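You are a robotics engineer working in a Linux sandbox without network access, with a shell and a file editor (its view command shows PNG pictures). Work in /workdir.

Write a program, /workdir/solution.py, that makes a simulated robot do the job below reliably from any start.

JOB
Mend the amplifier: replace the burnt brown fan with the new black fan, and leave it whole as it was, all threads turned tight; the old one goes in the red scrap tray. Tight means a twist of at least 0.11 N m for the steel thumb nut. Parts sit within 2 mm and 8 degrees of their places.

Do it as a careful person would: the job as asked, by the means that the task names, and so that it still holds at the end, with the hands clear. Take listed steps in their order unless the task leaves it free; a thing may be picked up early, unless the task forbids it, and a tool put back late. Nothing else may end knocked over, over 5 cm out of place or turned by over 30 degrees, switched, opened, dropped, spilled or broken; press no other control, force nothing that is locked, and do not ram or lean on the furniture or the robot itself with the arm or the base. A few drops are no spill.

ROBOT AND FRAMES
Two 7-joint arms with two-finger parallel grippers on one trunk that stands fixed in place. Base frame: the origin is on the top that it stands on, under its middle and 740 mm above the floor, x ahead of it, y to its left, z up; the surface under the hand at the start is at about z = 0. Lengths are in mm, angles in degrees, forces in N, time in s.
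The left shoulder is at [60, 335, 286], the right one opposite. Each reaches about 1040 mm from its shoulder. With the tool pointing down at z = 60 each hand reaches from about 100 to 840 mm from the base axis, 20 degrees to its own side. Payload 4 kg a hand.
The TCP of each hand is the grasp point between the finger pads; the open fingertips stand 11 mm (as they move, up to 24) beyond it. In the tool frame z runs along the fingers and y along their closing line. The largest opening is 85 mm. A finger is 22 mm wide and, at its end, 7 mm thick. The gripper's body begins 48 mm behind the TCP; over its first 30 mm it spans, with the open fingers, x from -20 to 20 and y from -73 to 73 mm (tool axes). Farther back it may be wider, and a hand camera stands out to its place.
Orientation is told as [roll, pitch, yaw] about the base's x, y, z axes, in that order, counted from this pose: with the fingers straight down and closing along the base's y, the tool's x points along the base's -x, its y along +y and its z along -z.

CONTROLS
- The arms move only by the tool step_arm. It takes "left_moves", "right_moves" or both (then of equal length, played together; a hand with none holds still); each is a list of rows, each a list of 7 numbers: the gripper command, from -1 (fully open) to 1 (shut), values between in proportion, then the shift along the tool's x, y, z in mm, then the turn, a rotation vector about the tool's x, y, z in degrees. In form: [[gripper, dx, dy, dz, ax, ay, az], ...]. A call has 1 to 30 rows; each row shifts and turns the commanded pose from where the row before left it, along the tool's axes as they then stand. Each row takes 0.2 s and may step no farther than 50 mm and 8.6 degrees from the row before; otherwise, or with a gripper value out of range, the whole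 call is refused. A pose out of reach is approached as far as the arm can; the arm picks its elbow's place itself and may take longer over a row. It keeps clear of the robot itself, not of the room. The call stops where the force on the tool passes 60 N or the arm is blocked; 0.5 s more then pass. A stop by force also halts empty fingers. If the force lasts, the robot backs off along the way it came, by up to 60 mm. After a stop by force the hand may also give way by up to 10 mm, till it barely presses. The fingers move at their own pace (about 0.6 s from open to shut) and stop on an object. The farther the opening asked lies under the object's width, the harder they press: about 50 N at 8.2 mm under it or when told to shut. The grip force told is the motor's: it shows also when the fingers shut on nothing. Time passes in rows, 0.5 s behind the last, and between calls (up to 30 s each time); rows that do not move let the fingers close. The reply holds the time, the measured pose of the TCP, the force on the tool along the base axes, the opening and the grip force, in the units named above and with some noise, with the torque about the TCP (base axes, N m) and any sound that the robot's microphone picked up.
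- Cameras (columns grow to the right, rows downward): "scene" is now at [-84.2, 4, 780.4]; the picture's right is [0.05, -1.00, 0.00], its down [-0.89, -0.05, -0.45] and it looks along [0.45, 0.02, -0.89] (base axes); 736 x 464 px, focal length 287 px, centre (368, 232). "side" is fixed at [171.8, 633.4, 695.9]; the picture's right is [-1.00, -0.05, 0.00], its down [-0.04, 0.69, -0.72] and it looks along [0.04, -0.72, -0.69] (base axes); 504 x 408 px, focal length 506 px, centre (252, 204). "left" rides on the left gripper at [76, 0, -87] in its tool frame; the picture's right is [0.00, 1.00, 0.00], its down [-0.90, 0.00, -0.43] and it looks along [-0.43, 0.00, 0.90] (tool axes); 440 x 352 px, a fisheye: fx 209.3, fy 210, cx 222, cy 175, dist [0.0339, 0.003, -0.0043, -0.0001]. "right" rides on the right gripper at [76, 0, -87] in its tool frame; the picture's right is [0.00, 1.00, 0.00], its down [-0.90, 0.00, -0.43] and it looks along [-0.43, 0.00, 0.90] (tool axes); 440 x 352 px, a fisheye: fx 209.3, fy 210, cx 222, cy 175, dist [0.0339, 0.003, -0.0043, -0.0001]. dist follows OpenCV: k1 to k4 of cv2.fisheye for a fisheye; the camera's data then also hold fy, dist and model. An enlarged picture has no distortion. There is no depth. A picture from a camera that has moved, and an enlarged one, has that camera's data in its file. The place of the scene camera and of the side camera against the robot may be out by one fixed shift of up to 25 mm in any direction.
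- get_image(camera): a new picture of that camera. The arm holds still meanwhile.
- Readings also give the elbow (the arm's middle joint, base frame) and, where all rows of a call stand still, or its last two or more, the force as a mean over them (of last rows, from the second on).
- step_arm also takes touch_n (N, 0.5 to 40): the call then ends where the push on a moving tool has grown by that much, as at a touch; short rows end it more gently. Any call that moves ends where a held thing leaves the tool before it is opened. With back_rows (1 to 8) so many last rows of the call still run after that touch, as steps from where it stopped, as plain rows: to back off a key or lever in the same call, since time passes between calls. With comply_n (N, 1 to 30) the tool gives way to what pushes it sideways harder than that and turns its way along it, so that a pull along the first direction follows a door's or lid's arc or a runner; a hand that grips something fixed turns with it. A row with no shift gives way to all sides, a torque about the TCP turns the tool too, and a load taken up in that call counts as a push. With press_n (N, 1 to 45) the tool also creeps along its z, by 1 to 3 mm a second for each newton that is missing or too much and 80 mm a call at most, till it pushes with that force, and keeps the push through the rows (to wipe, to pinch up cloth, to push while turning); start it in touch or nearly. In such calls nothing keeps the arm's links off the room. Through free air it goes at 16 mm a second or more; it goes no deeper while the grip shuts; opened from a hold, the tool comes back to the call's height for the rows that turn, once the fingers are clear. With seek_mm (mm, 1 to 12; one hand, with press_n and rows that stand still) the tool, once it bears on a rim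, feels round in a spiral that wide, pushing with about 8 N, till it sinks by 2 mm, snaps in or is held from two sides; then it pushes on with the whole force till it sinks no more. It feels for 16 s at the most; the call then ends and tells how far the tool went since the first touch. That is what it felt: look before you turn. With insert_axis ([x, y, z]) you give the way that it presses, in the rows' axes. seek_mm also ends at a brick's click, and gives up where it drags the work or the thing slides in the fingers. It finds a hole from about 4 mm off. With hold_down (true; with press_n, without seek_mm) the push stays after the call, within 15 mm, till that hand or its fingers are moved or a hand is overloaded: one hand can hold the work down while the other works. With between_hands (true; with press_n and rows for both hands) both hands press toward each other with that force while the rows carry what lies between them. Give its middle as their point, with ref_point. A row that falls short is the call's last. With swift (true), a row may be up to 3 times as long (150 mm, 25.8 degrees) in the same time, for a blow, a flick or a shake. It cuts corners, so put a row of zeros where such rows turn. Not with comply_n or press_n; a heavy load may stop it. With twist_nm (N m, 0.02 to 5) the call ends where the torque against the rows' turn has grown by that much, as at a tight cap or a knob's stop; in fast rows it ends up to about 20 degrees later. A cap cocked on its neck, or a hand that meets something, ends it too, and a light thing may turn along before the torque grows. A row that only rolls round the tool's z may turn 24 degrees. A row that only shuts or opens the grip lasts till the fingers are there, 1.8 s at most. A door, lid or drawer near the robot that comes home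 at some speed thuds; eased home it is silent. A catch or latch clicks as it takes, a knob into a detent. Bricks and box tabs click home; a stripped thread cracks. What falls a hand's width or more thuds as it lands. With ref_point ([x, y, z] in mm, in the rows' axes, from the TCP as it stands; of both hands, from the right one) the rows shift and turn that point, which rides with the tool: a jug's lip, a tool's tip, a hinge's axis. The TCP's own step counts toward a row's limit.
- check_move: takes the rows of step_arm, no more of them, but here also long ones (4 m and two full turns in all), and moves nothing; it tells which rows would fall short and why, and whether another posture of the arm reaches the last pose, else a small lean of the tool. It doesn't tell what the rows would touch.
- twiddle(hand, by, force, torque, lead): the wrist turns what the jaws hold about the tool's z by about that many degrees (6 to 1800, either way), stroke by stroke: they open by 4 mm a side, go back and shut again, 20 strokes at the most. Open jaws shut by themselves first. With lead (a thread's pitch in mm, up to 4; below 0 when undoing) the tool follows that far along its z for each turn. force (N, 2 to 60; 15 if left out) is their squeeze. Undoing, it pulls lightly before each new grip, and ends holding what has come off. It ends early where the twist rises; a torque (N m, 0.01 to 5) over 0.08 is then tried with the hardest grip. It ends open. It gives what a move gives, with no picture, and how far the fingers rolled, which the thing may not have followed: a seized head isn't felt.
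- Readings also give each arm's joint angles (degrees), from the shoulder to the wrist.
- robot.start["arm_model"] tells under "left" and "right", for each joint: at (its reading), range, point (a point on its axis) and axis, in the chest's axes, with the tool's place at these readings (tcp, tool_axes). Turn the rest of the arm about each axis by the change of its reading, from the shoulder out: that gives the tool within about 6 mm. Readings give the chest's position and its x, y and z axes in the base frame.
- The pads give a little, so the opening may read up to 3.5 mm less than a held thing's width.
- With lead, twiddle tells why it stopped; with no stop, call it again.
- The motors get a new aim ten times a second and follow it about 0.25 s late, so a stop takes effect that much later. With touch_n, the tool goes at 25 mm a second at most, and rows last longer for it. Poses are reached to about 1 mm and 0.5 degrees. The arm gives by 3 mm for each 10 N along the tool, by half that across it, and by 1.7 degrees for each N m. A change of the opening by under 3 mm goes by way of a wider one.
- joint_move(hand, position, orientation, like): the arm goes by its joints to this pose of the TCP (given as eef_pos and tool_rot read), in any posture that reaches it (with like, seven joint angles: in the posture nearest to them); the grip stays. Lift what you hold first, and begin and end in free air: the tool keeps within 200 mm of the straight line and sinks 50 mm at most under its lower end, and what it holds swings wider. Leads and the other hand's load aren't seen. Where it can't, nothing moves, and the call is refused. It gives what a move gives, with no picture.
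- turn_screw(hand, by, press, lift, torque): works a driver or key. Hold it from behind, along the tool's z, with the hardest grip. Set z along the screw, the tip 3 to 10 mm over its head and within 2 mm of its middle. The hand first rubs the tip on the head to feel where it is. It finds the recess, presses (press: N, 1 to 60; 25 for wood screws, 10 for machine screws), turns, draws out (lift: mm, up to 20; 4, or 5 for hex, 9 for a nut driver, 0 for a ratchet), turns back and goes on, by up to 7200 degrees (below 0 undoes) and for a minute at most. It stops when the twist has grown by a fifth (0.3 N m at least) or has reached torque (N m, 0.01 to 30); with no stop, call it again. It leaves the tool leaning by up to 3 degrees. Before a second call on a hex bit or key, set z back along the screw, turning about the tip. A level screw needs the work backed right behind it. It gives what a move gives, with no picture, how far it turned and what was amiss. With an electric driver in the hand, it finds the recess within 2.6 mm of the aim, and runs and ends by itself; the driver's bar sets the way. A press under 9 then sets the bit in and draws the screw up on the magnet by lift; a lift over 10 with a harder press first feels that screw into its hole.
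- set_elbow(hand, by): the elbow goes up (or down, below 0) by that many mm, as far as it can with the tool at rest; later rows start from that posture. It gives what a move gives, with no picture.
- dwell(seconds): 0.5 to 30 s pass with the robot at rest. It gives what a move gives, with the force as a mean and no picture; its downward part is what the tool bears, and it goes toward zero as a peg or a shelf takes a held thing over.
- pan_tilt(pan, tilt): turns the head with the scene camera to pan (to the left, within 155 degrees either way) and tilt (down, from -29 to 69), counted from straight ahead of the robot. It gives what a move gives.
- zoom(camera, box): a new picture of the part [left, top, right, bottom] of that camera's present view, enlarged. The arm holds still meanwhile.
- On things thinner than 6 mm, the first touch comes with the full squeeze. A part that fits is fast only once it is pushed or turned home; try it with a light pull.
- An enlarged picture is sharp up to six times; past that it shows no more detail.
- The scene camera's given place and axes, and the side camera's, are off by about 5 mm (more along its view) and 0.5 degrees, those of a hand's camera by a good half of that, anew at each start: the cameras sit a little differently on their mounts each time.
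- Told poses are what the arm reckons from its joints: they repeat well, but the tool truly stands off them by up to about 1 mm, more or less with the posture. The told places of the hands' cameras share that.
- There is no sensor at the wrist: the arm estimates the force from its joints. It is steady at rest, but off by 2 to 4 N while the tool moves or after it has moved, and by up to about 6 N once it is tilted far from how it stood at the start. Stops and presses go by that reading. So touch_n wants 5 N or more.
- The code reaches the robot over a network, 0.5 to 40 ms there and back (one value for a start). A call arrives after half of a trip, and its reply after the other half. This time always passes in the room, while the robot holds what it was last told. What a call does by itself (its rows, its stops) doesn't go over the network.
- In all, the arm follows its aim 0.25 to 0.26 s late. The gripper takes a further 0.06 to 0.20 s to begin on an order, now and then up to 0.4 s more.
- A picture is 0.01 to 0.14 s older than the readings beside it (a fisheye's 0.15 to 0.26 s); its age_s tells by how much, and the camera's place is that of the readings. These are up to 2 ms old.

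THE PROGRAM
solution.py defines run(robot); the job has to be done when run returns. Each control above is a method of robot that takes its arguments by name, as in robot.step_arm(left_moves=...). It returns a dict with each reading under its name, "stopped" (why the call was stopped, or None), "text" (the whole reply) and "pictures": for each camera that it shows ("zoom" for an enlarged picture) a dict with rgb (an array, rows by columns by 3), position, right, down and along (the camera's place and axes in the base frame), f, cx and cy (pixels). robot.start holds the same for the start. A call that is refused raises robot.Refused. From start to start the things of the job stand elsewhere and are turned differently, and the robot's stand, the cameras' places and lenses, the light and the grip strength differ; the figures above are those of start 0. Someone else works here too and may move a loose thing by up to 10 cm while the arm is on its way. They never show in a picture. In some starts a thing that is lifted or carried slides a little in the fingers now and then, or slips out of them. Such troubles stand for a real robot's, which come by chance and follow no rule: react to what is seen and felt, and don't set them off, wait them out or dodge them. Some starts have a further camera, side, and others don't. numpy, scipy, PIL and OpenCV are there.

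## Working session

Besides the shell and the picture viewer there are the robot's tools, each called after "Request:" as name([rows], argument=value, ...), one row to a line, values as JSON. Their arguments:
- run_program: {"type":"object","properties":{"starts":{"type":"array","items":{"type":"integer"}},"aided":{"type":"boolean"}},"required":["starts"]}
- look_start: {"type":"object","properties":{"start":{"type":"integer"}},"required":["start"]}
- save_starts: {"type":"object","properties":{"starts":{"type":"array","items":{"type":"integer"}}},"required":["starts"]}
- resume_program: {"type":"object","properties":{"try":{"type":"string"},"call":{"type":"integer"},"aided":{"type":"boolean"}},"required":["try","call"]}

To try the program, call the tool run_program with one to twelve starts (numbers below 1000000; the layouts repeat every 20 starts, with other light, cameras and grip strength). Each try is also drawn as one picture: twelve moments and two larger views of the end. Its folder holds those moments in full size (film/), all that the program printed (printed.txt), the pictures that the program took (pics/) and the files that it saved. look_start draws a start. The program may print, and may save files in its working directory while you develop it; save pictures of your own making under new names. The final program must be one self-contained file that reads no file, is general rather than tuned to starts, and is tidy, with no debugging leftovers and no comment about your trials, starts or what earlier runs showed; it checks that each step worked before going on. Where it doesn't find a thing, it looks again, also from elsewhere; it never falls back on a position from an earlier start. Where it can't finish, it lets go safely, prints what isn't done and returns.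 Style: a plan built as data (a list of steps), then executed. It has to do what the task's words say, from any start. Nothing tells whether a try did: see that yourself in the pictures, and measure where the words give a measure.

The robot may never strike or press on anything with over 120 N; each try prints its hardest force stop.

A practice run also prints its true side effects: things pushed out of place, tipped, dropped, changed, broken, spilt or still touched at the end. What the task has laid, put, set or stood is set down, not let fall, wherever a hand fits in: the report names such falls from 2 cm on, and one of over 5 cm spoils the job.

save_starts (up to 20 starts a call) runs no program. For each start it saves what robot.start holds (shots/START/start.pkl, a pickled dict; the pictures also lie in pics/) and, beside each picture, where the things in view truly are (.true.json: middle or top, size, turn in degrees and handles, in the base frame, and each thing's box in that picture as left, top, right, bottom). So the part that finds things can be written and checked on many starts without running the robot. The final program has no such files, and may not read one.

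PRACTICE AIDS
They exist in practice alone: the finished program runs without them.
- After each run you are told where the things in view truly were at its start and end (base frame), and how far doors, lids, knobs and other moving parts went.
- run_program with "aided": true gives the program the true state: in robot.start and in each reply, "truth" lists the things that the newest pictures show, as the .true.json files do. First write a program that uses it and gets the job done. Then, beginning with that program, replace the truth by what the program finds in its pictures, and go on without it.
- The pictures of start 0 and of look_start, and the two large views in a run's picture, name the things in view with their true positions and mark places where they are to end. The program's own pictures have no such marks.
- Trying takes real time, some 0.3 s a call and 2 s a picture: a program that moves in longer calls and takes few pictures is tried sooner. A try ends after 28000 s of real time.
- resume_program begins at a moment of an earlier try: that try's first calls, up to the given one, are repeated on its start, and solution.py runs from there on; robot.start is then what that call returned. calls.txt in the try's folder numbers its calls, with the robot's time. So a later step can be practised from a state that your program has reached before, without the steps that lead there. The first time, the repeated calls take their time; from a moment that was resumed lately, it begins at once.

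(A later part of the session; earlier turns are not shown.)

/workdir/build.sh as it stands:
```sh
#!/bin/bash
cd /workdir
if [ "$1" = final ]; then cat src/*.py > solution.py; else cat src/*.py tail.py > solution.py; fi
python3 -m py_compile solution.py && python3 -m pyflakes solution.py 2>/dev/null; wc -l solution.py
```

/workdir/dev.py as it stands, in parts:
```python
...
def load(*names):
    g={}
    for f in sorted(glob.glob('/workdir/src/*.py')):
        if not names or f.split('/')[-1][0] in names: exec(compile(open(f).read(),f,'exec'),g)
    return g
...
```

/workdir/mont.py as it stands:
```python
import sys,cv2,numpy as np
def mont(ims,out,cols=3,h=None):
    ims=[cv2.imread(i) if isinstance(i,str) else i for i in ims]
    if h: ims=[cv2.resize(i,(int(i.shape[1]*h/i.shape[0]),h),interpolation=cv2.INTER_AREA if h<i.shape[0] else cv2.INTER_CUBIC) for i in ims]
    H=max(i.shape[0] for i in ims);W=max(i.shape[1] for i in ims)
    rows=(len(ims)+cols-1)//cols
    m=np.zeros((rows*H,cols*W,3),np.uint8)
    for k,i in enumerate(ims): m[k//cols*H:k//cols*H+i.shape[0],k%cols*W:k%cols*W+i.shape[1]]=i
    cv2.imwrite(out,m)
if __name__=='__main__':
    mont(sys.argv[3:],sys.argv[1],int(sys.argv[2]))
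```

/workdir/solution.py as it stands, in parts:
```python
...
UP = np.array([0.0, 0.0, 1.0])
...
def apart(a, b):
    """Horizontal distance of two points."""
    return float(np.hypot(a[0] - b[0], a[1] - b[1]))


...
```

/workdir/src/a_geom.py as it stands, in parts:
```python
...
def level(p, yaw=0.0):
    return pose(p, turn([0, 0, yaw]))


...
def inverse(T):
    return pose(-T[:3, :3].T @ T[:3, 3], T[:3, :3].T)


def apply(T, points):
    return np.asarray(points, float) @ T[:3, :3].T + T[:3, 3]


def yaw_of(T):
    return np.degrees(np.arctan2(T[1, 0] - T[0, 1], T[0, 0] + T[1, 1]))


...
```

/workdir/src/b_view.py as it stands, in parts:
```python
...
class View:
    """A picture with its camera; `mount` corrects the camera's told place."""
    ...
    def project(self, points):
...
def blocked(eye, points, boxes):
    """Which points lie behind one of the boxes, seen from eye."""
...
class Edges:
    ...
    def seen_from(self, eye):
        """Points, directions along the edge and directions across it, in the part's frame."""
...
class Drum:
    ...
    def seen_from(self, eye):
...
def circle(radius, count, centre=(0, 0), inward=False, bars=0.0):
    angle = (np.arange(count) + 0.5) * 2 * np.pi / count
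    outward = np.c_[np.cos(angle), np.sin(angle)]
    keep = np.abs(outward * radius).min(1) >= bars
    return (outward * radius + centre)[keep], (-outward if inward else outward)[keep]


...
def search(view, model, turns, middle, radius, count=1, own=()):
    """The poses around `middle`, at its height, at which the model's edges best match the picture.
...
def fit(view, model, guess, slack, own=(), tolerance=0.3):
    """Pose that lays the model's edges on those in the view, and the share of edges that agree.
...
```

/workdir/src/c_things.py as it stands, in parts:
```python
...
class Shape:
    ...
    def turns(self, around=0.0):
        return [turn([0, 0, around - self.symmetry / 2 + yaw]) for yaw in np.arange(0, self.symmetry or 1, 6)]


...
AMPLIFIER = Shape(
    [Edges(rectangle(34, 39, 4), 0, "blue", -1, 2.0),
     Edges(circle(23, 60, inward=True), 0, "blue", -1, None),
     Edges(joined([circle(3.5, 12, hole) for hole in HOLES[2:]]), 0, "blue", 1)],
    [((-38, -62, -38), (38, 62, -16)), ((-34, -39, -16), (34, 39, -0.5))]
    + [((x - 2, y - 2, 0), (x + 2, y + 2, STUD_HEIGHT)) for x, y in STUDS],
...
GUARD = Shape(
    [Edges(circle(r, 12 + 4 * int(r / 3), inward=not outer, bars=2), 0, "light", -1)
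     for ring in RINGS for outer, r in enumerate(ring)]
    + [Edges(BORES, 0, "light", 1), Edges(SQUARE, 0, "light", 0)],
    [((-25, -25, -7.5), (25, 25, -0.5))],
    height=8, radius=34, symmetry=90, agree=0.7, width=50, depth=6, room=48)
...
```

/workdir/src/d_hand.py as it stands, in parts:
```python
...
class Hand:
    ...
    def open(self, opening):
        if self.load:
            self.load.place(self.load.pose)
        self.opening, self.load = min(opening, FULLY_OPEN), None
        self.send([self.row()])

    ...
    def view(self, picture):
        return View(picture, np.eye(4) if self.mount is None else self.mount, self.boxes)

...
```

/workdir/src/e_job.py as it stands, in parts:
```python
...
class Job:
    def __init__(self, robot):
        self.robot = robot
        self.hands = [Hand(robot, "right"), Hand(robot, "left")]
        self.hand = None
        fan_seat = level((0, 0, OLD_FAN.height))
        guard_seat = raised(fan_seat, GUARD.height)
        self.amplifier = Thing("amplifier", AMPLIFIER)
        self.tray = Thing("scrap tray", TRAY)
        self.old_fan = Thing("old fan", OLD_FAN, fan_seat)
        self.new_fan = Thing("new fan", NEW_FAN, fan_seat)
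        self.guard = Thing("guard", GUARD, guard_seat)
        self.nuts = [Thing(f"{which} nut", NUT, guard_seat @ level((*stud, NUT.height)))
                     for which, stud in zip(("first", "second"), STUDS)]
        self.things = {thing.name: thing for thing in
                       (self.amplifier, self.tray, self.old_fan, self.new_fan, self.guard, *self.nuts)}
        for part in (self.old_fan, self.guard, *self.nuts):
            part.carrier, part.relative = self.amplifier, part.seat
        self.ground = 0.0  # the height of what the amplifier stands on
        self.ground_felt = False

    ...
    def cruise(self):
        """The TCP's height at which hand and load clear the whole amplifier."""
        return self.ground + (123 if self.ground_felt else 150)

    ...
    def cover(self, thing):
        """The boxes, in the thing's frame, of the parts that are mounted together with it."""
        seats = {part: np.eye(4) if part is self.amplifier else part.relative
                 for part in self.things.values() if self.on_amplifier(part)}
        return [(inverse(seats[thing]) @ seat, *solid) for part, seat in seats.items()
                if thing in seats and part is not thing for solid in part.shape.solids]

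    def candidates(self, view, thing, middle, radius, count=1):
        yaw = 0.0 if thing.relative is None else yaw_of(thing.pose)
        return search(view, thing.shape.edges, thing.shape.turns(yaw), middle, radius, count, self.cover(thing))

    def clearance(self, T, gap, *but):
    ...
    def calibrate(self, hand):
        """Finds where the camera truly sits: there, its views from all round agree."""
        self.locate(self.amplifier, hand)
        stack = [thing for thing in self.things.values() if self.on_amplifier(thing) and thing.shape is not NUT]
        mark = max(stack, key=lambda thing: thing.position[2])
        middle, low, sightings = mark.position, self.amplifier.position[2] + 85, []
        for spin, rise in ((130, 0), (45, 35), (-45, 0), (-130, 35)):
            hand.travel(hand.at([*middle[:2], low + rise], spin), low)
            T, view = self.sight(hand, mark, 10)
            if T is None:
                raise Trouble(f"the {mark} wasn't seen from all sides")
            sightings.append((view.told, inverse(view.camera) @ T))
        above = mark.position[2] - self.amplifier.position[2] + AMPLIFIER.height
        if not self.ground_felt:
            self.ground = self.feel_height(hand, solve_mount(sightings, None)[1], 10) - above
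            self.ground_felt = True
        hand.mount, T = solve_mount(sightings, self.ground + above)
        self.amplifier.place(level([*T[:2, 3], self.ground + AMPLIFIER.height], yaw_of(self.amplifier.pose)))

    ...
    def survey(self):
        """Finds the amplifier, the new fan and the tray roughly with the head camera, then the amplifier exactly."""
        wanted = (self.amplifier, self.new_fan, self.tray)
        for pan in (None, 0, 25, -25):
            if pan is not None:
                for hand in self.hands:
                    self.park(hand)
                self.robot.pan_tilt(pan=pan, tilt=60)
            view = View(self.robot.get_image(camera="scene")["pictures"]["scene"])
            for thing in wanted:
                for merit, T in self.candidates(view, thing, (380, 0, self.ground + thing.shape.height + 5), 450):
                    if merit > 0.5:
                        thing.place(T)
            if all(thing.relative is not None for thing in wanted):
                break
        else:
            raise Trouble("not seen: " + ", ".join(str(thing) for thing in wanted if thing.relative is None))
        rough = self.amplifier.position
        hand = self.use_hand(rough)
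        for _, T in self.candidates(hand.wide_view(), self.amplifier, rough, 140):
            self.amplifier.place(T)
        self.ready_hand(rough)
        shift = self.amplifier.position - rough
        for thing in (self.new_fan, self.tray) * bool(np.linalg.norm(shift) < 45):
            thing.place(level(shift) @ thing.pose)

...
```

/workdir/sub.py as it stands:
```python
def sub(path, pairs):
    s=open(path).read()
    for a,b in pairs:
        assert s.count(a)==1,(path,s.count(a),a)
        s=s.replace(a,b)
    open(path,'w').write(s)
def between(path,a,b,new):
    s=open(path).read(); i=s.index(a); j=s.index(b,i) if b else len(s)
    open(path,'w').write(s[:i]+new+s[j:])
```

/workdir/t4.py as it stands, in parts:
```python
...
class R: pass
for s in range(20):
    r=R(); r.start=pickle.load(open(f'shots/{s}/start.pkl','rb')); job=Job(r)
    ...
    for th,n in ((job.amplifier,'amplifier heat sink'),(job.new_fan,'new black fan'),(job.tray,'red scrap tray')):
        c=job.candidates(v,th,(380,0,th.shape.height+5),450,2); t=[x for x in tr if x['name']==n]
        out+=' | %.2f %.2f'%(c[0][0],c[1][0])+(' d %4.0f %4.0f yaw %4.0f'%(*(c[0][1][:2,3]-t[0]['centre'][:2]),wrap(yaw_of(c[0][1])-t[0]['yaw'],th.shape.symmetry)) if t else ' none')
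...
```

```bash
cd /workdir; sed -i "s/if x\['name'\]==n\]/if x['name']==n and 'centre' in x]/" t4.py; python3 t4.py
```

```text
0  | 0.72 0.33 d   10  -13 yaw  -90 | 0.65 0.35 d    5   -9 yaw    3 | 0.76 0.46 d   12  -16 yaw   -3
1  | 0.71 0.34 d   -0    6 yaw  -90 | 0.67 0.30 d   -4    4 yaw    3 | 0.77 0.45 d   -4    6 yaw   -3
2  | 0.70 0.29 d   18   -6 yaw  -90 | 0.71 0.34 d   21   -6 yaw    2 | 0.71 0.43 d   22  -15 yaw    9
3  | 0.68 0.34 d   -7   -7 yaw  -90 | 0.67 0.31 d   -7   -6 yaw    0 | 0.73 0.43 d   -6  -17 yaw    9
4  | 0.69 0.30 d   13  -22 yaw  -90 | 0.71 0.33 d    7  -19 yaw   -1 | 0.75 0.45 d   12  -30 yaw    3
5  | 0.67 0.32 d    5  -13 yaw  -90 | 0.64 0.31 d    4  -14 yaw   -1 | 0.76 0.41 d    3  -15 yaw    3
6  | 0.66 0.32 d   -4  -14 yaw  -90 | 0.60 0.35 d   -1  -17 yaw   -2 | 0.76 0.46 d   -3  -18 yaw   -3
7  | 0.72 0.34 d    2  -14 yaw  -90 | 0.73 0.30 d    5   -9 yaw    0 | 0.75 0.39 d    1  -13 yaw    0
8  | 0.67 0.32 d   15    7 yaw  -90 | 0.71 0.32 d   15   10 yaw    0 | 0.73 0.43 d   13    6 yaw   -3
9  | 0.72 0.30 d   14   10 yaw  -90 | 0.64 0.32 d   11   14 yaw   -2 | 0.75 0.43 d   15    8 yaw   -3
10  | 0.71 0.35 d    7  -12 yaw  -90 | 0.65 0.32 d   11   -9 yaw   -1 | 0.72 0.41 d   11  -19 yaw    9
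11  | 0.66 0.35 d    7  -12 yaw  -90 | 0.65 0.33 d    4  -13 yaw    2 | 0.75 0.46 d    6  -17 yaw   -3
12  | 0.73 0.40 d  -14  -15 yaw  -90 | 0.72 0.31 d  -11  -16 yaw    2 | 0.76 0.47 d  -10  -19 yaw    3
13  | 0.68 0.31 d   14  -24 yaw  -90 | 0.70 0.29 d   13  -22 yaw   -3 | 0.74 0.45 d   14  -28 yaw   -3
14  | 0.70 0.34 d   19   -0 yaw  -90 | 0.63 0.34 d   23    2 yaw   -3 | 0.75 0.44 d   19   -0 yaw    3
15  | 0.72 0.37 d   -6   12 yaw  -90 | 0.70 0.34 d   -6   11 yaw    2 | 0.76 0.46 d   -4   12 yaw    3
16  | 0.66 0.32 d    4   -9 yaw  -90 | 0.60 0.38 d    4   -9 yaw    0 | 0.77 0.46 d    3  -13 yaw    3
17  | 0.69 0.35 d   -3    2 yaw  -90 | 0.67 0.30 d   -4    3 yaw    2 | 0.73 0.47 d   -3   -4 yaw    3
18  | 0.71 0.32 d   32  -12 yaw  -90 | 0.65 0.33 d   35  -10 yaw   -1 | 0.73 0.44 d   38  -21 yaw    9
19  | 0.69 0.34 d   20   19 yaw  -90 | 0.65 0.33 d   21   18 yaw    1 | 0.81 0.45 d   20   16 yaw    3
015_start0 6 [0.49] [328.79  21.5   42.89] -0.1 0.66
015_start0 10 [0.5] [333.74  10.84  34.88] -90.1 0.6
015_start0 18 [0.48] [328.56  21.14  42.99] -0.1 0.66
015_start0 22 [0.51] [334.37  10.9   37.27] -90.0 0.59
015_start0 24 [0.53, 0.23] [333.47  25.17  35.17] -89.9 0.78
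015_start0 26 [0.58] [333.36  26.96  33.43] -90.0 0.76
015_start0 34 [0.49] [329.24  20.64  42.87] -0.1 0.66
015_start0 38 [0.51] [334.46  11.29  36.89] -90.0 0.6
015_start2 6 [0.8] [331.91 -78.08  44.39] -0.3 1.0
015_start2 24 [0.68] [329.62 -79.65  45.51] -0.1 0.89
015_start2 27 [0.78] [329.97 -80.13  44.48] -0.2 0.96
014_start2 8 [0.8] [331.38 -78.    44.28] -0.3 1.0
```

```bash
cd /workdir; cat > t3.py <<'E'
from dev import *
g=load('a','b','c','d','e'); globals().update(g)
class R: pass
r=R(); r.start=pickle.load(open(f'shots/0/start.pkl','rb')); job=Job(r)
ims=[]
for l in pickle.load(open(f'runs/015_start0/log.pkl','rb'))[:8]:
    if l['name']=='amplifier':
        v=View(l['pic'],l['mount'],l['hidden']); own=job.cover(job.amplifier)
        T,s=fit(v,AMPLIFIER.edges,level((332,20,44)),AMPLIFIER.slack,own)
        print(l['call'],l['expected'][:3,3],T[:3,3],round(yaw_of(T),1),round(s,2),[ (round(m,2),x[:3,3],round(yaw_of(x))) for m,x in job.candidates(v,job.amplifier,T[:3,3],22,1)],v.eye)
        im=(255*(v.rgb[:,:,::-1]/255)**.75).astype(np.uint8).copy()
        for e in AMPLIFIER.edges:
            p=e.seen_from(apply(inverse(T),v.eye))[0]; k=blocked(apply(inverse(T),v.eye),p,own)
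            for q,h in zip(v.project(apply(T,p)),k): cv2.circle(im,tuple(np.round(q).astype(int)),1,(0,0,255) if h else (0,255,0),-1)
        ims.append(im)
mont(ims,'v/a.png',3,h=520)
E
python3 t3.py
```

```text
6 [328.17  19.89  43.  ] [331.28  19.51  52.83] -0.0 0.63 [(0.82, array([328.28,  19.51,  52.83]), 0)] [281.8  20.2 236.7]
10 [334.17   9.89  38.  ] [333.09  18.8   53.02] -0.1 0.59 [(0.82, array([328.09,  18.8 ,  53.02]), 0)] [287.1  12.6 236. ]
18 [328.23  19.29  43.  ] [331.18  19.09  53.22] -0.0 0.63 [(0.81, array([328.18,  19.09,  53.22]), 0)] [282.5  19.7 236.5]
22 [327.23   9.29  38.  ] [333.27  18.34  53.05] -0.1 0.55 [(0.82, array([328.27,  18.34,  53.05]), 0)] [280.9  10.5 236.2]
24 [332.23  44.29  38.  ] [333.28  19.73  42.46] 0.3 0.45 [(0.53, array([333.28,  24.73,  42.46]), -90)] [285.7  43.8 236.6]
26 [333.46  25.17  35.2 ] [331.3   20.18  43.87] 0.0 0.41 [(0.5, array([333.3 ,  25.18,  43.87]), -90)] [286.8  25.8 237.1]
```

View /workdir/v/a.png

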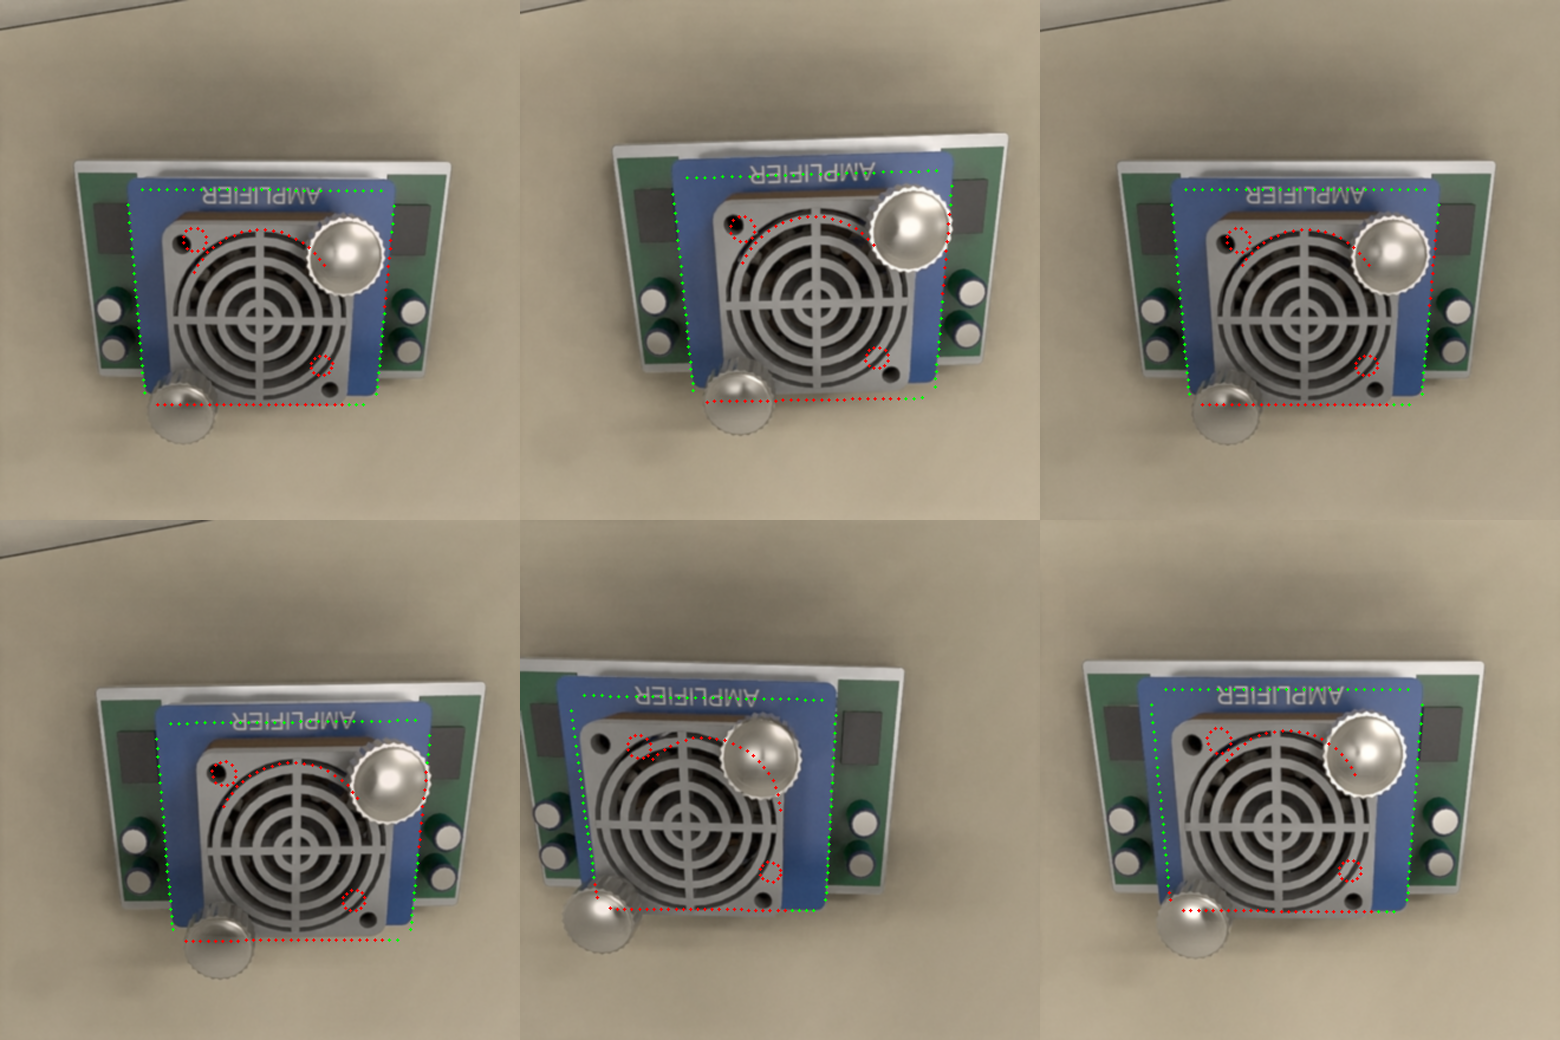

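```bash
cd /workdir; cat > t3.py <<'E'
from dev import *
import json
g=load('a','b','c','d','e'); globals().update(g)
class R: pass
r=R(); r.start=pickle.load(open(f'shots/0/start.pkl','rb')); job=Job(r)
for run in ('015_start0',):
  for l in pickle.load(open(f'runs/{run}/log.pkl','rb'))[:8]:
    v=View(l['pic'],l['mount'],l['hidden'])
    if l['name']=='guard':
        for z in (65,73,81):
            c=job.candidates(v,job.guard,(329,20,z),15,1) if False else search(v,GUARD.edges,GUARD.turns(),(329,20,z),15)
            T,s=fit(v,GUARD.edges,c[0][1],GUARD.slack); print(l['call'],z,round(c[0][0],2),T[:3,3],round(s,2),v.eye,l['truth'])
for run in ('006_start0','007_start3','007_start6','007_start9','007_start16','009_start0','010_start0'):
  try: L=pickle.load(open(f'runs/{run}/log.pkl','rb'))
  except Exception as e: print(run,e); continue
  n=0
  for l in L:
    if not isinstance(l,dict) or 'pic' not in l: continue
    t=[x for x in l['truth'] if x['name']=='grey fan guard' and 'centre' in x]
    if not t: continue
    v=View(l['pic']); p=np.array(t[0]['centre'])+[0,0,4]
    best=max((fit(v,GUARD.edges,c[1],GUARD.slack) for z in (-8,0,8) for c in search(v,GUARD.edges,GUARD.turns(),p+[0,0,z],15)),key=lambda a:a[1],default=None)
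    if best and best[1]>.7 and n<3: print(run,best[0][:3,3]-p,round(best[1],2),v.eye); n+=1
E
python3 t3.py
```

```text
12 65 0.26 [337.23  21.21  68.58] 0.32 [257.4   8.8 206.2] {'name': 'grey fan guard', 'centre': [329.0, 20.0, 69.0], 'size': [50.0, 50.0, 8.0], 'yaw': -90.0, 'tilt': 0, 'foot_top_z': [65.0, 73.0]}
12 73 0.26 [327.61  18.87  80.69] 0.84 [257.4   8.8 206.2] {'name': 'grey fan guard', 'centre': [329.0, 20.0, 69.0], 'size': [50.0, 50.0, 8.0], 'yaw': -90.0, 'tilt': 0, 'foot_top_z': [65.0, 73.0]}
12 81 0.65 [327.58  18.87  80.74] 0.84 [257.4   8.8 206.2] {'name': 'grey fan guard', 'centre': [329.0, 20.0, 69.0], 'size': [50.0, 50.0, 8.0], 'yaw': -90.0, 'tilt': 0, 'foot_top_z': [65.0, 73.0]}
28 65 0.26 [338.27  19.23  67.5 ] 0.28 [257.1  22.4 205.8] {'name': 'grey fan guard', 'centre': [329.0, 20.0, 69.0], 'size': [50.0, 50.0, 8.0], 'yaw': -90.0, 'tilt': 0, 'foot_top_z': [65.0, 73.0]}
28 73 0.27 [327.94  18.36  80.61] 0.84 [257.1  22.4 205.8] {'name': 'grey fan guard', 'centre': [329.0, 20.0, 69.0], 'size': [50.0, 50.0, 8.0], 'yaw': -90.0, 'tilt': 0, 'foot_top_z': [65.0, 73.0]}
28 81 0.56 [327.92  18.36  80.64] 0.84 [257.1  22.4 205.8] {'name': 'grey fan guard', 'centre': [329.0, 20.0, 69.0], 'size': [50.0, 50.0, 8.0], 'yaw': -90.0, 'tilt': 0, 'foot_top_z': [65.0, 73.0]}
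006_start0 [ 0.61 -0.09 -1.44] 0.75 [292.4 -53.9 211.5]
006_start0 [ 0.35 -1.08 -0.89] 0.96 [377.7  21.2 200.7]
006_start0 [-0.2  -0.27 -1.05] 0.94 [326.4 -30.3 200.6]
007_start3 [-2.93  0.52  3.04] 0.88 [275.9  19.9 212.3]
007_start3 [0.55 1.78 3.06] 0.84 [327.6  71.2 212.4]
007_start3 [ 1.68 -1.34  3.12] 0.87 [379.3  20.3 211.9]
007_start6 [-1.09  2.   -3.48] 0.86 [276.8 119.8 211.6]
007_start6 [ 1.16  0.36 -3.34] 0.83 [327.8 170.9 211.9]
007_start6 [-0.41 -2.21 -3.46] 0.85 [379.8 119.7 211.1]
007_start9 [-1.32  4.31  1.21] 0.88 [278.3 -79.5 211.3]
007_start9 [3.02 4.04 1.09] 0.84 [330.1 -27.5 211.9]
007_start9 [ 2.91 -0.52  1.11] 0.87 [381.1 -79.4 211.6]
007_start16 [-1.22  3.21  0.14] 0.87 [277.  118.9 211.8]
007_start16 [3.85 0.12 0.05] 0.85 [328.9 171.  212.8]
007_start16 [ 0.85 -4.59  0.54] 0.86 [380.  120.2 211.7]
009_start0 [ 1.17 -0.51 -0.73] 0.83 [361.7  73.9 188.1]
```

```bash
cd /workdir; grep -n "left\|right" runs/006_start0/solution.py | tail -5 | cut -c1-150; grep -n "left\|right" runs/009_start0/solution.py | tail -3 | cut -c1-150; python3 - <<'E'
from sub import *
J='src/e_job.py'
sub(J,[
("""        yaw = 0.0 if thing.relative is None else yaw_of(thing.pose)
        return search(view, thing.shape.edges, thing.shape.turns(yaw), middle, radius, count, self.cover(thing))
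""","""        \"\"\"Where the picture suggests the thing around `middle`, or a little higher or lower; the best first.\"\"\"
        turns = thing.shape.turns(0.0 if thing.relative is None else yaw_of(thing.pose))
        found = [pair for lift in (-8, 0, 8)
                 for pair in search(view, thing.shape.edges, turns, middle + lift * UP, radius, count, self.cover(thing))]
        best = []
        for merit, T in sorted(found, key=lambda pair: -pair[0]):
            if all(apart(T[:3, 3], other[:3, 3]) > 8 for _, other in best):
                best.append((merit, T))
        return best[:count]
"""),
])
E
./build.sh; time python3 t4.py | tail -22
```

```text
62:    L=Arm(robot,'left')
87:        r=robot.check_move(left_moves=[[-1,*map(float,L.R.T@(np.array(p)-L.p)),0,0,0]]); print(p,r['text'][:300],[k for k in r if k!='text'])
66:    q=tz(L,n) if n else L.r['left_wrist_torque'][2]
67:    r=L.r; print(t,r['time'],r['left_tool_rot'][2],'Tz',q,[(x['name'][:3],x['centre'],x['yaw']) for x in r['truth'] if x['name'][:3] in('ste','amp'
69:    L=Arm(robot,'left'); n=[346.7,-0.4]
1283 solution.py
10  | 0.71 0.70 d    4  -11 yaw  -90 | 0.66 0.63 d   14   -8 yaw   -1 | 0.73 0.72 d    6   -9 yaw    3
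11  | 0.66 0.65 d    2  -13 yaw  -90 | 0.65 0.33 d    8  -12 yaw    2 | 0.76 0.74 d    2  -16 yaw   -3
12  | 0.73 0.40 d  -16  -15 yaw  -90 | 0.74 0.72 d  -16  -17 yaw    2 | 0.76 0.75 d  -15  -18 yaw    3
13  | 0.68 0.31 d   14  -24 yaw  -90 | 0.70 0.30 d   13  -22 yaw   -3 | 0.75 0.72 d    8  -26 yaw   -3
14  | 0.70 0.70 d   15   -1 yaw  -90 | 0.65 0.64 d   26    4 yaw   -3 | 0.76 0.74 d   14    1 yaw    3
15  | 0.72 0.71 d  -10   12 yaw  -90 | 0.70 0.67 d  -11   10 yaw    2 | 0.76 0.76 d   -8   13 yaw    3
16  | 0.66 0.32 d   -0  -10 yaw  -90 | 0.60 0.60 d   -1  -10 yaw    0 | 0.77 0.46 d    3  -13 yaw    3
17  | 0.70 0.69 d   -7    2 yaw  -90 | 0.67 0.31 d   -3    4 yaw    2 | 0.75 0.73 d   -8   -3 yaw    3
18  | 0.71 0.32 d   32  -12 yaw  -90 | 0.67 0.65 d   40   -9 yaw   -1 | 0.73 0.44 d   38  -21 yaw    9
19  | 0.69 0.35 d   20   19 yaw  -90 | 0.65 0.34 d   21   18 yaw    1 | 0.81 0.80 d   25   15 yaw    3
015_start0 6 [0.8, 0.58] [328.12  19.4   52.84] -0.0 1.0
015_start0 10 [0.52, 0.5] [328.06  18.89  53.01] -0.0 1.0
015_start0 18 [0.79, 0.58] [327.93  18.95  53.24] -0.0 1.0
015_start0 22 [0.51, 0.5] [334.37  10.9   37.27] -90.0 0.59
015_start0 24 [0.56, 0.25] [333.53  25.34  33.24] -90.0 0.78
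015_start0 26 [0.58] [333.36  26.96  33.43] -90.0 0.76
015_start0 34 [0.78, 0.58] [328.56  18.57  52.78] -0.1 1.0
015_start0 38 [0.55, 0.51] [328.32  18.88  52.48] -0.0 1.0
015_start2 6 [0.8] [331.91 -78.08  44.39] -0.3 1.0
015_start2 24 [0.68] [329.62 -79.65  45.51] -0.1 0.89
015_start2 27 [0.78] [329.97 -80.13  44.48] -0.2 0.96
014_start2 8 [0.8] [331.38 -78.    44.28] -0.3 1.0
real	1m16.831s
user	1m14.174s
sys	0m2.990s
```

```bash
cd /workdir; python3 - <<'E'
from sub import *
J='src/e_job.py'
sub(J,[
("""    def candidates(self, view, thing, middle, radius, count=1):
        \"\"\"Where the picture suggests the thing around `middle`, or a little higher or lower; the best first.\"\"\"
""","""    def candidates(self, view, thing, middle, radius, count=1, leeway=None):
        \"\"\"Where the picture suggests the thing around `middle`, up to `leeway` higher or lower; the best first.\"\"\"
        if leeway is None:
            leeway = 21 if np.allclose(view.camera, view.told) else 7
"""),
("for lift in (-8, 0, 8)","for lift in range(-leeway, leeway + 1, 7)"),
("self.ground + thing.shape.height + 5), 450):","self.ground + thing.shape.height), 450, 1, 0):"),
("self.ground = 0.0  # the height of what the amplifier stands on","self.ground = 5.0  # the height of what the amplifier stands on; a guess until it is felt"),
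("(123 if self.ground_felt else 150)","(123 if self.ground_felt else 145)"),
])
E
./build.sh; sed -i 's/450,2)/450,2,0)/; s/range(20)/range(1)/' t4.py; time python3 t4.py | tail -22
```

```text
1285 solution.py
0  | 0.72 0.33 d   10  -13 yaw  -90 | 0.65 0.35 d    5   -9 yaw    3 | 0.76 0.46 d   12  -16 yaw   -3
015_start0 6 [0.77, 0.59] [328.12  19.4   52.84] -0.0 1.0
015_start0 10 [0.73, 0.5] [328.06  18.91  53.04] -0.0 1.0
015_start0 18 [0.79, 0.58] [327.93  18.95  53.25] -0.0 1.0
015_start0 22 [0.73, 0.51] [328.23  18.47  53.16] -0.0 1.0
015_start0 24 [0.57, 0.25] [333.52  25.32  33.39] -90.0 0.78
015_start0 26 [0.8, 0.58] [327.64  18.62  52.59] -0.0 1.0
015_start0 34 [0.78, 0.58] [328.56  18.56  52.8 ] -0.1 1.0
015_start0 38 [0.74, 0.51] [328.31  18.9   52.53] -0.0 1.0
015_start2 6 [0.8, 0.56] [331.91 -78.08  44.39] -0.3 1.0
015_start2 24 [0.69] [329.52 -79.66  45.63] -0.1 0.88
015_start2 27 [0.78] [329.97 -80.13  44.48] -0.2 0.96
014_start2 8 [0.8, 0.56] [331.38 -78.    44.28] -0.3 1.0
real	0m8.715s
user	0m8.690s
sys	0m0.208s
```

```bash
cd /workdir; sed -i 's/solve_mount(sightings, None)\[1\], 10)/solve_mount(sightings, None)[1], 16)/' src/e_job.py; ./build.sh
```

```text
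1285 solution.py
```

Request:
run_program(starts=[0,1,3,4,5,7,8,9,10,11,12,13], aided=true)

```text
start 0: the program ran to its end; ended at 325 s after 168 calls; force stops 0; side effects: none; picture: runs/016_start0/film.png
truly, at the start (base frame, mm): new black fan middle [204.0, 251.0, 16.0], turned 114.0 degrees; grey fan guard middle [329.0, 20.0, 69.0], turned -90.0 degrees; steel thumb nut middle [309.0, 40.0, 82.0], turned -90.0 degrees; steel thumb nut middle [349.0, 0.0, 82.0], turned -90.0 degrees; burnt brown fan middle [329.0, 20.0, 55.0], turned -90.0 degrees; red scrap tray top [319.0, -195.0, 14.0], turned -90.0 degrees; red scrap tray middle [319.0, -194.0, 21.0], turned -90.0 degrees; amplifier heat sink middle [329.0, 20.0, 43.0], turned -90.0 degrees; beige work board middle [346.0, 70.0, 6.0], turned -82.0 degrees; red trackball ball middle [602.0, 366.0, 24.0], turned -6.0 degrees; small white dish middle [602.0, 366.0, 10.0], turned -6.0 degrees; folded teal t-shirt middle [330.0, -453.0, 29.0], turned -179.0 degrees
truly, at the end (base frame, mm): new black fan middle [204.0, 251.0, 16.0], turned 114.0 degrees; grey fan guard middle [195.0, 0.0, 4.0], turned -87.0 degrees; steel thumb nut middle [332.0, -90.0, 16.0], turned 86.0 degrees; steel thumb nut middle [346.0, 125.0, 16.0], turned 81.0 degrees; burnt brown fan middle [320.0, -194.0, 24.0], turned -90.0 degrees; red scrap tray top [319.0, -194.0, 14.0], turned -90.0 degrees; beige work board middle [346.0, 71.0, 6.0], turned -82.0 degrees; amplifier heat sink middle [331.0, 17.0, 43.0], turned -87.0 degrees; teal t-shirt middle [329.0, 518.0, 44.0], its own corners (two of the hem, then the upper outer ends) [[235.0, 510.0, 3.0], [339.0, 536.0, 2.0], [248.0, 392.0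, 12.0], [260.0, 577.0, 1.0]], the middle of its top edge [438.0, 486.0, 4.0], 12% lying open; red trackball ball middle [602.0, 366.0, 24.0], turned -6.0 degrees; small white dish middle [602.0, 366.0, 10.0], turned -6.0 degrees
to fit the new fan: the right hand didn't get where it should.
  #163 321s step_arm: right hand out of reach, approached as far as the arm can: row 1 (row 1: the arm would meet the other arm; short by 8.0 mm and 0.0 degrees)
== fit the new fan  #163 321s
  #164 322s step_arm: right hand out of reach, approached as far as the arm can: row 1 (row 1: the arm would meet the other arm; short by 22.0 mm and 0.0 degrees)
Trying to fit the new fan: the right hand didn't get where it should.
  #166 323s step_arm: right hand out of reach, approached as far as the arm can: row 1 (row 1: the arm would meet the other arm; short by 8.0 mm and 0.0 degrees)
Not done: fit the new fan; put the guard back; screw the first nut tight; screw the second nut tight; look the work over.
  #168 325s step_arm: right hand out of reach, approached as far as the arm can: row 1 (row 1: the arm would meet the other arm; short by 8.0 mm and 0.0 degrees)
Getting clear: the right hand didn't get where it should.
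cpu 18
............................................................................................................................................................................................................................................................................................................................................................................................................................................................................................................................................................................................................................................................................................................................................................................................................................................................................................................................................................................................................................................................................................................................................................................................................................................................................................................................................................................................................................................................................................................................................................

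start 1: the program ran to its end; ended at 685 s after 347 calls; force stops 0; side effects: none; picture: runs/016_start1/film.png
truly, at the start (base frame, mm): new black fan middle [191.0, 212.0, 15.0], turned -36.0 degrees; grey fan guard middle [329.0, 20.0, 69.0], turned -90.0 degrees; steel thumb nut middle [309.0, 40.0, 82.0], turned -90.0 degrees; steel thumb nut middle [349.0, 0.0, 82.0], turned -90.0 degrees; burnt brown fan middle [329.0, 20.0, 55.0], turned -90.0 degrees; red scrap tray top [319.0, -195.0, 13.0], turned -90.0 degrees; red scrap tray middle [319.0, -194.0, 20.0], turned -90.0 degrees; amplifier heat sink middle [329.0, 20.0, 43.0], turned -90.0 degrees; beige work board middle [311.0, 40.0, 6.0], turned -92.0 degrees; folded teal t-shirt middle [330.0, -453.0, 29.0], turned -179.0 degrees; grey t-shirt middle [614.0, -449.0, 54.0], its own corners (two of the hem, then the upper outer ends) [[697.0, -487.0, 2.0], [672.0, -470.0, 2.0], [703.0, -400.0, 26.0], [692.0, -407.0, 1.0]], the middle of its top edge [584.0, -439.0, 88.0], 10% lying open; folded teal t-shirt middle [334.0, -459.0, 9.0], turned 179.0 degrees
truly, at the end (base frame, mm): new black fan middle [328.0, 22.0, 55.0], turned -92.0 degrees; grey fan guard middle [328.0, 22.0, 69.0], turned -92.0 degrees; steel thumb nut middle [309.0, 42.0, 84.0], turned 118.0 degrees; steel thumb nut middle [347.0, 1.0, 82.0], turned -132.0 degrees; burnt brown fan middle [318.0, -193.0, 23.0], turned -180.0 degrees; red scrap tray top [319.0, -193.0, 13.0], turned -90.0 degrees; amplifier heat sink middle [328.0, 22.0, 43.0], turned -92.0 degrees; beige work board middle [311.0, 41.0, 6.0], turned -92.0 degrees; red scrap tray middle [319.0, -193.0, 20.0], turned -90.0 degrees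; teal t-shirt middle [329.0, 518.0, 44.0], its own corners (two of the hem, then the upper outer ends) [[235.0, 510.0, 3.0], [339.0, 536.0, 2.0], [248.0, 392.0, 12.0], [260.0, 577.0, 1.0]], the middle of its top edge [438.0, 486.0, 4.0], 12% lying open; red trackball ball middle [555.0, 384.0, 24.0], turned -29.0 degrees; small white dish middle [555.0, 384.0, 10.0], turned -29.0 degrees
RR [  7.85  -9.59 -51.66] yaw 40.0 (true tilt 0)
  #341 680s second nut score 0.56 at [ 306.77 -190.34   18.58] yaw -2.0 tilt 0.0 ERR [ -40.23 -191.34  -72.42] yaw 40.0 (true tilt 0)
  #343 681s second nut score 0.40 at [ 320.35 -176.31   11.61] yaw -2.0 tilt 0.0 ERR [ -26.65 -177.31  -79.39] yaw 40.0 (true tilt 0)
  #345 682s second nut score 0.38 at [302.81  -7.61  39.65] yaw -2.0 tilt 0.0 ERR [-44.19  -8.61 -51.35] yaw 40.0 (true tilt 0)
  #346 684s step_arm: right hand out of reach, approached as far as the arm can: row 4 (row 4: joint 6, 7 at its end (1 is at the shoulder); short by 31.0 mm and 2.0 degrees)
Trying to screw the second nut tight: the right hand didn't get where it should.
Not done: screw the second nut tight; look the work over.
  #347 685s step_arm: right hand out of reach, approached as far as the arm can: row 2 (row 2: joint 6, 7 at its end (1 is at the shoulder); short by 10.0 mm and 0.0 degrees)
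Getting clear: the right hand didn't get where it should.
cpu 30
............................................................................................................................................................................................................................................................................................................................................................................................................................................................................................................................................................................................................................................................................................................................................................................................................................................................................................................................................................................................................................................................................................................................................................................................................................................................................................................................................................................................................................................................................................................................................................

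start 3: the program ran to its end; ended at 529 s after 263 calls; force stops 0; side effects: none; picture: runs/016_start3/film.png
truly, at the start (base frame, mm): new black fan middle [380.0, 213.0, 17.0], turned 39.0 degrees; grey fan guard middle [329.0, 20.0, 69.0], turned -90.0 degrees; steel thumb nut middle [309.0, 40.0, 82.0], turned -90.0 degrees; steel thumb nut middle [349.0, 0.0, 82.0], turned -90.0 degrees; burnt brown fan middle [329.0, 20.0, 55.0], turned -90.0 degrees; red scrap tray top [319.0, -195.0, 13.0], turned -90.0 degrees; red scrap tray middle [319.0, -194.0, 20.0], turned -90.0 degrees; beige work board middle [381.0, 46.0, 6.0], turned -88.0 degrees; amplifier heat sink middle [329.0, 20.0, 43.0], turned -90.0 degrees; red trackball ball middle [611.0, 331.0, 24.0], turned -3.0 degrees; small white dish middle [611.0, 331.0, 10.0], turned -3.0 degrees; folded teal t-shirt middle [330.0, -453.0, 29.0], turned -179.0 degrees; teal t-shirt middle [329.0, 518.0, 44.0], its own corners (two of the hem, then the upper outer ends) [[235.0, 510.0, 3.0], [339.0, 536.0, 2.0], [248.0, 392.0, 12.0], [260.0, 577.0, 1.0]], the middle of its top edge [438.0, 486.0, 4.0], 12% lying open; folded teal t-shirt middle [334.0, -459.0, 9.0], turned 179.0 degrees; grey t-shirt middle [614.0, -449.0, 54.0], its own corners (two of the hem, then the upper outer ends) [[697.0, -487.0, 2.0], [672.0, -470.0, 2.0], [703.0, -400.0, 26.0], [692.0, -407.0, 1.0]], the middle of its top edge [584.0, -439.0, 88.0], 10% lying open
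truly, at the end (base frame, mm): new black fan middle [329.0, 18.0, 55.0], turned 2.0 degrees; grey fan guard middle [330.0, 17.0, 69.0], turned -88.0 degrees; steel thumb nut middle [227.0, -7.0, 9.0], turned 87.0 degrees; steel thumb nut middle [350.0, -1.0, 83.0], turned 144.0 degrees; burnt brown fan middle [319.0, -192.0, 23.0], turned -90.0 degrees; red scrap tray top [319.0, -194.0, 13.0], turned -90.0 degrees; amplifier heat sink middle [330.0, 18.0, 43.0], turned -88.0 degrees; beige work board middle [381.0, 46.0, 6.0], turned -88.0 degrees; red scrap tray middle [319.0, -194.0, 20.0], turned -90.0 degrees; teal t-shirt middle [329.0, 518.0, 44.0], its own corners (two of the hem, then the upper outer ends) [[235.0, 510.0, 3.0], [339.0, 536.0, 2.0], [248.0, 392.0, 12.0], [260.0, 577.0, 1.0]], the middle of its top edge [438.0, 486.0, 4.0], 12% lying open; red trackball ball middle [611.0, 331.0, 24.0], turned -3.0 degrees; small white dish middle [611.0, 331.0, 10.0], turned -3.0 degrees
#258 525s first nut score 0.39 at [304.25 -13.92  45.64] yaw 3.8 tilt 0.0 ERR [-45.75 -12.92 -46.36] yaw 39.8 (true tilt 0)
  #261 527s step_arm: right hand out of reach, approached as far as the arm can: row 1 (row 1: joint 6, 7 at its end (1 is at the shoulder); short by 29.0 mm and 2.0 degrees)
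Trying to screw the first nut tight: the right hand didn't get where it should.
== screw the first nut tight  #261 527s
  #262 528s step_arm: right hand out of reach, approached as far as the arm can: row 1 (row 1: joint 6, 7 at its end (1 is at the shoulder); short by 30.0 mm and 2.0 degrees)
Trying to screw the first nut tight: the right hand didn't get where it should.
Not done: screw the first nut tight; screw the second nut tight; look the work over.
  #263 529s step_arm: right hand out of reach, approached as far as the arm can: row 3 (row 3: joint 6, 7 at its end (1 is at the shoulder); short by 24.0 mm and 0.0 degrees)
Getting clear: the right hand didn't get where it should.
cpu 26
............................................................................................................................................................................................................................................................................................................................................................................................................................................................................................................................................................................................................................................................................................................................................................................................................................................................................................................................................................................................................................................................................................................................................................................................................................................................................................................................................................................................................................................................................................................................................................

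start 4: the program ran to its end; ended at 595 s after 335 calls; force stops 0; side effects: none; picture: runs/016_start4/film.png
truly, at the start (base frame, mm): new black fan middle [237.0, 182.0, 17.0], turned 46.0 degrees; grey fan guard middle [329.0, 20.0, 69.0], turned -90.0 degrees; steel thumb nut middle [309.0, 40.0, 82.0], turned -90.0 degrees; steel thumb nut middle [349.0, 0.0, 82.0], turned -90.0 degrees; burnt brown fan middle [329.0, 20.0, 55.0], turned -90.0 degrees; red scrap tray top [319.0, -195.0, 13.0], turned -90.0 degrees; red scrap tray middle [319.0, -194.0, 20.0], turned -90.0 degrees; amplifier heat sink middle [329.0, 20.0, 43.0], turned -90.0 degrees; beige work board middle [360.0, 48.0, 6.0], turned -86.0 degrees; red trackball ball middle [568.0, 371.0, 24.0], turned -23.0 degrees; small white dish middle [568.0, 371.0, 10.0], turned -23.0 degrees
truly, at the end (base frame, mm): new black fan middle [341.0, 18.0, 55.0], turned 5.0 degrees; grey fan guard middle [341.0, 18.0, 69.0], turned -85.0 degrees; steel thumb nut middle [327.0, -94.0, 16.0], turned 86.0 degrees; steel thumb nut middle [362.0, -1.0, 82.0], turned 124.0 degrees; burnt brown fan middle [318.0, -194.0, 23.0], turned -90.0 degrees; red scrap tray top [319.0, -194.0, 13.0], turned -90.0 degrees; amplifier heat sink middle [341.0, 18.0, 43.0], turned -85.0 degrees; red scrap tray middle [319.0, -194.0, 20.0], turned -90.0 degrees; beige work board middle [360.0, 48.0, 6.0], turned -86.0 degrees; teal t-shirt middle [328.0, 518.0, 44.0], its own corners (two of the hem, then the upper outer ends) [[235.0, 510.0, 3.0], [339.0, 536.0, 2.0], [248.0, 392.0, 12.0], [260.0, 577.0, 1.0]], the middle of its top edge [438.0, 486.0, 4.0], 12% lying open; red trackball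 ball middle [568.0, 371.0, 24.0], turned -23.0 degrees; small white dish middle [568.0, 371.0, 10.0], turned -23.0 degrees; folded teal t-shirt middle [330.0, -453.0, 29.0], turned -179.0 degrees; folded teal t-shirt middle [334.0, -459.0, 9.0], turned 179.0 degrees
70s second nut score 0.41 at [323.65 -92.23  29.28] yaw 6.6 tilt 0.0 ERR [-3.35  1.77  4.28] yaw 10.6 (true tilt 0)
Trying to screw the second nut tight: the second nut is no longer where it was.
== screw the second nut tight  #318 574s
  #320 575s second nut score 0.79 at [326.23 -95.19  22.43] yaw 6.6 tilt 0.0 ERR [-0.77 -1.19 -2.57] yaw 10.6 (true tilt 0)
  #324 580s second nut score 0.45 at [331.38 -99.03  15.71] yaw 6.6 tilt 0.0 ERR [ 4.38 -5.03 -9.29] yaw 10.6 (true tilt 0)
Trying to screw the second nut tight: the second nut is no longer where it was.
== screw the second nut tight  #326 584s
  #328 586s second nut score 0.85 at [326.05 -93.69  29.26] yaw 6.6 tilt 0.0 ERR [-0.95  0.31  4.26] yaw 10.6 (true tilt 0)
  #332 590s second nut score 0.60 at [327.66 -96.29  21.94] yaw 6.6 tilt 0.0 ERR [ 0.66 -2.29 -3.06] yaw 10.6 (true tilt 0)
Trying to screw the second nut tight: the second nut is no longer where it was.
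Not done: screw the second nut tight; look the work over.
cpu 25
............................................................................................................................................................................................................................................................................................................................................................................................................................................................................................................................................................................................................................................................................................................................................................................................................................................................................................................................................................................................................................................................................................................................................................................................................................................................................................................................................................................................................................................................................................................................................................

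start 5: the program ran to its end; ended at 564 s after 436 calls; force stops 0; side effects: none; picture: runs/016_start5/film.png
truly, at the start (base frame, mm): new black fan middle [345.0, 211.0, 17.0], turned -134.0 degrees; grey fan guard middle [329.0, 70.0, 69.0], turned -90.0 degrees; steel thumb nut middle [309.0, 90.0, 82.0], turned -90.0 degrees; steel thumb nut middle [349.0, 50.0, 82.0], turned -90.0 degrees; burnt brown fan middle [329.0, 70.0, 55.0], turned -90.0 degrees; red scrap tray top [319.0, -145.0, 14.0], turned -90.0 degrees; red scrap tray middle [319.0, -144.0, 21.0], turned -90.0 degrees; amplifier heat sink middle [329.0, 70.0, 43.0], turned -90.0 degrees; beige work board middle [343.0, 98.0, 6.0], turned -88.0 degrees; red trackball ball middle [546.0, 428.0, 24.0], turned -30.0 degrees; small white dish middle [546.0, 428.0, 10.0], turned -30.0 degrees; teal t-shirt middle [328.0, 568.0, 44.0], its own corners (two of the hem, then the upper outer ends) [[235.0, 560.0, 3.0], [339.0, 586.0, 2.0], [248.0, 442.0, 12.0], [260.0, 627.0, 1.0]], the middle of its top edge [438.0, 536.0, 4.0], 12% lying open; grey t-shirt middle [614.0, -398.0, 54.0], its own corners (two of the hem, then the upper outer ends) [[697.0, -437.0, 2.0], [673.0, -419.0, 2.0], [703.0, -350.0, 26.0], [692.0, -357.0, 1.0]], the middle of its top edge [584.0, -388.0, 88.0], 10% lying open; folded teal t-shirt middle [330.0, -403.0, 29.0], turned -179.0 degrees; folded teal t-shirt middle [334.0, -409.0, 9.0], turned 179.0 degrees
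truly, at the end (base frame, mm): new black fan middle [330.0, 70.0, 55.0], turned -179.0 degrees; grey fan guard middle [330.0, 70.0, 69.0], turned -89.0 degrees; steel thumb nut middle [291.0, 173.0, 16.0], turned 87.0 degrees; steel thumb nut middle [350.0, 51.0, 86.0], turned -90.0 degrees; burnt brown fan middle [319.0, -144.0, 24.0], turned -90.0 degrees; red scrap tray top [319.0, -144.0, 14.0], turned -90.0 degrees; amplifier heat sink middle [330.0, 70.0, 43.0], turned -89.0 degrees; beige work board middle [343.0, 98.0, 6.0], turned -88.0 degrees; red scrap tray middle [319.0, -144.0, 20.0], turned -90.0 degrees; teal t-shirt middle [328.0, 568.0, 44.0], its own corners (two of the hem, then the upper outer ends) [[235.0, 560.0, 3.0], [339.0, 586.0, 2.0], [248.0, 442.0, 12.0], [260.0, 627.0, 1.0]], the middle of its top edge [438.0, 536.0, 4.0], 12% lying open; red trackball ball middle [546.0, 428.0, 24.0], turned -30.0 degrees; small white dish middle [546.0, 428.0, 10.0], turned -30.0 degrees
 tilt 0.0 ERR [ -39.72 -187.47  -84.44] yaw 1.3 (true tilt 0)
  #416 542s first nut score 0.35 at [ 318.65 -150.74   17.89] yaw 2.3 tilt 0.0 ERR [ -32.35 -201.74  -77.11] yaw 1.3 (true tilt 0)
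  #420 545s first nut score 0.42 at [ 279.71 -106.89   24.58] yaw 2.3 tilt 0.0 ERR [ -71.29 -157.89  -70.42] yaw 1.3 (true tilt 0)
  #422 547s first nut score 0.36 at [303.29  59.22  38.75] yaw 2.3 tilt 0.0 ERR [-47.71   8.22 -56.25] yaw 1.3 (true tilt 0)
  #426 552s first nut score 0.35 at [358.69  47.33  24.61] yaw 2.3 tilt 0.0 ERR [  7.69  -3.67 -70.39] yaw 1.3 (true tilt 0)
  #428 553s first nut score 0.39 at [352.12  23.11  38.51] yaw 2.3 tilt 0.0 ERR [  1.12 -27.89 -56.49] yaw 1.3 (true tilt 0)
  #430 554s first nut score 0.51 at [343.34  14.13  10.43] yaw 2.3 tilt 0.0 ERR [ -7.66 -36.87 -84.57] yaw 1.3 (true tilt 0)
Trying to screw the first nut tight: the right hand met something on its way down.
Not done: screw the first nut tight; screw the second nut tight; look the work over.
cpu 44
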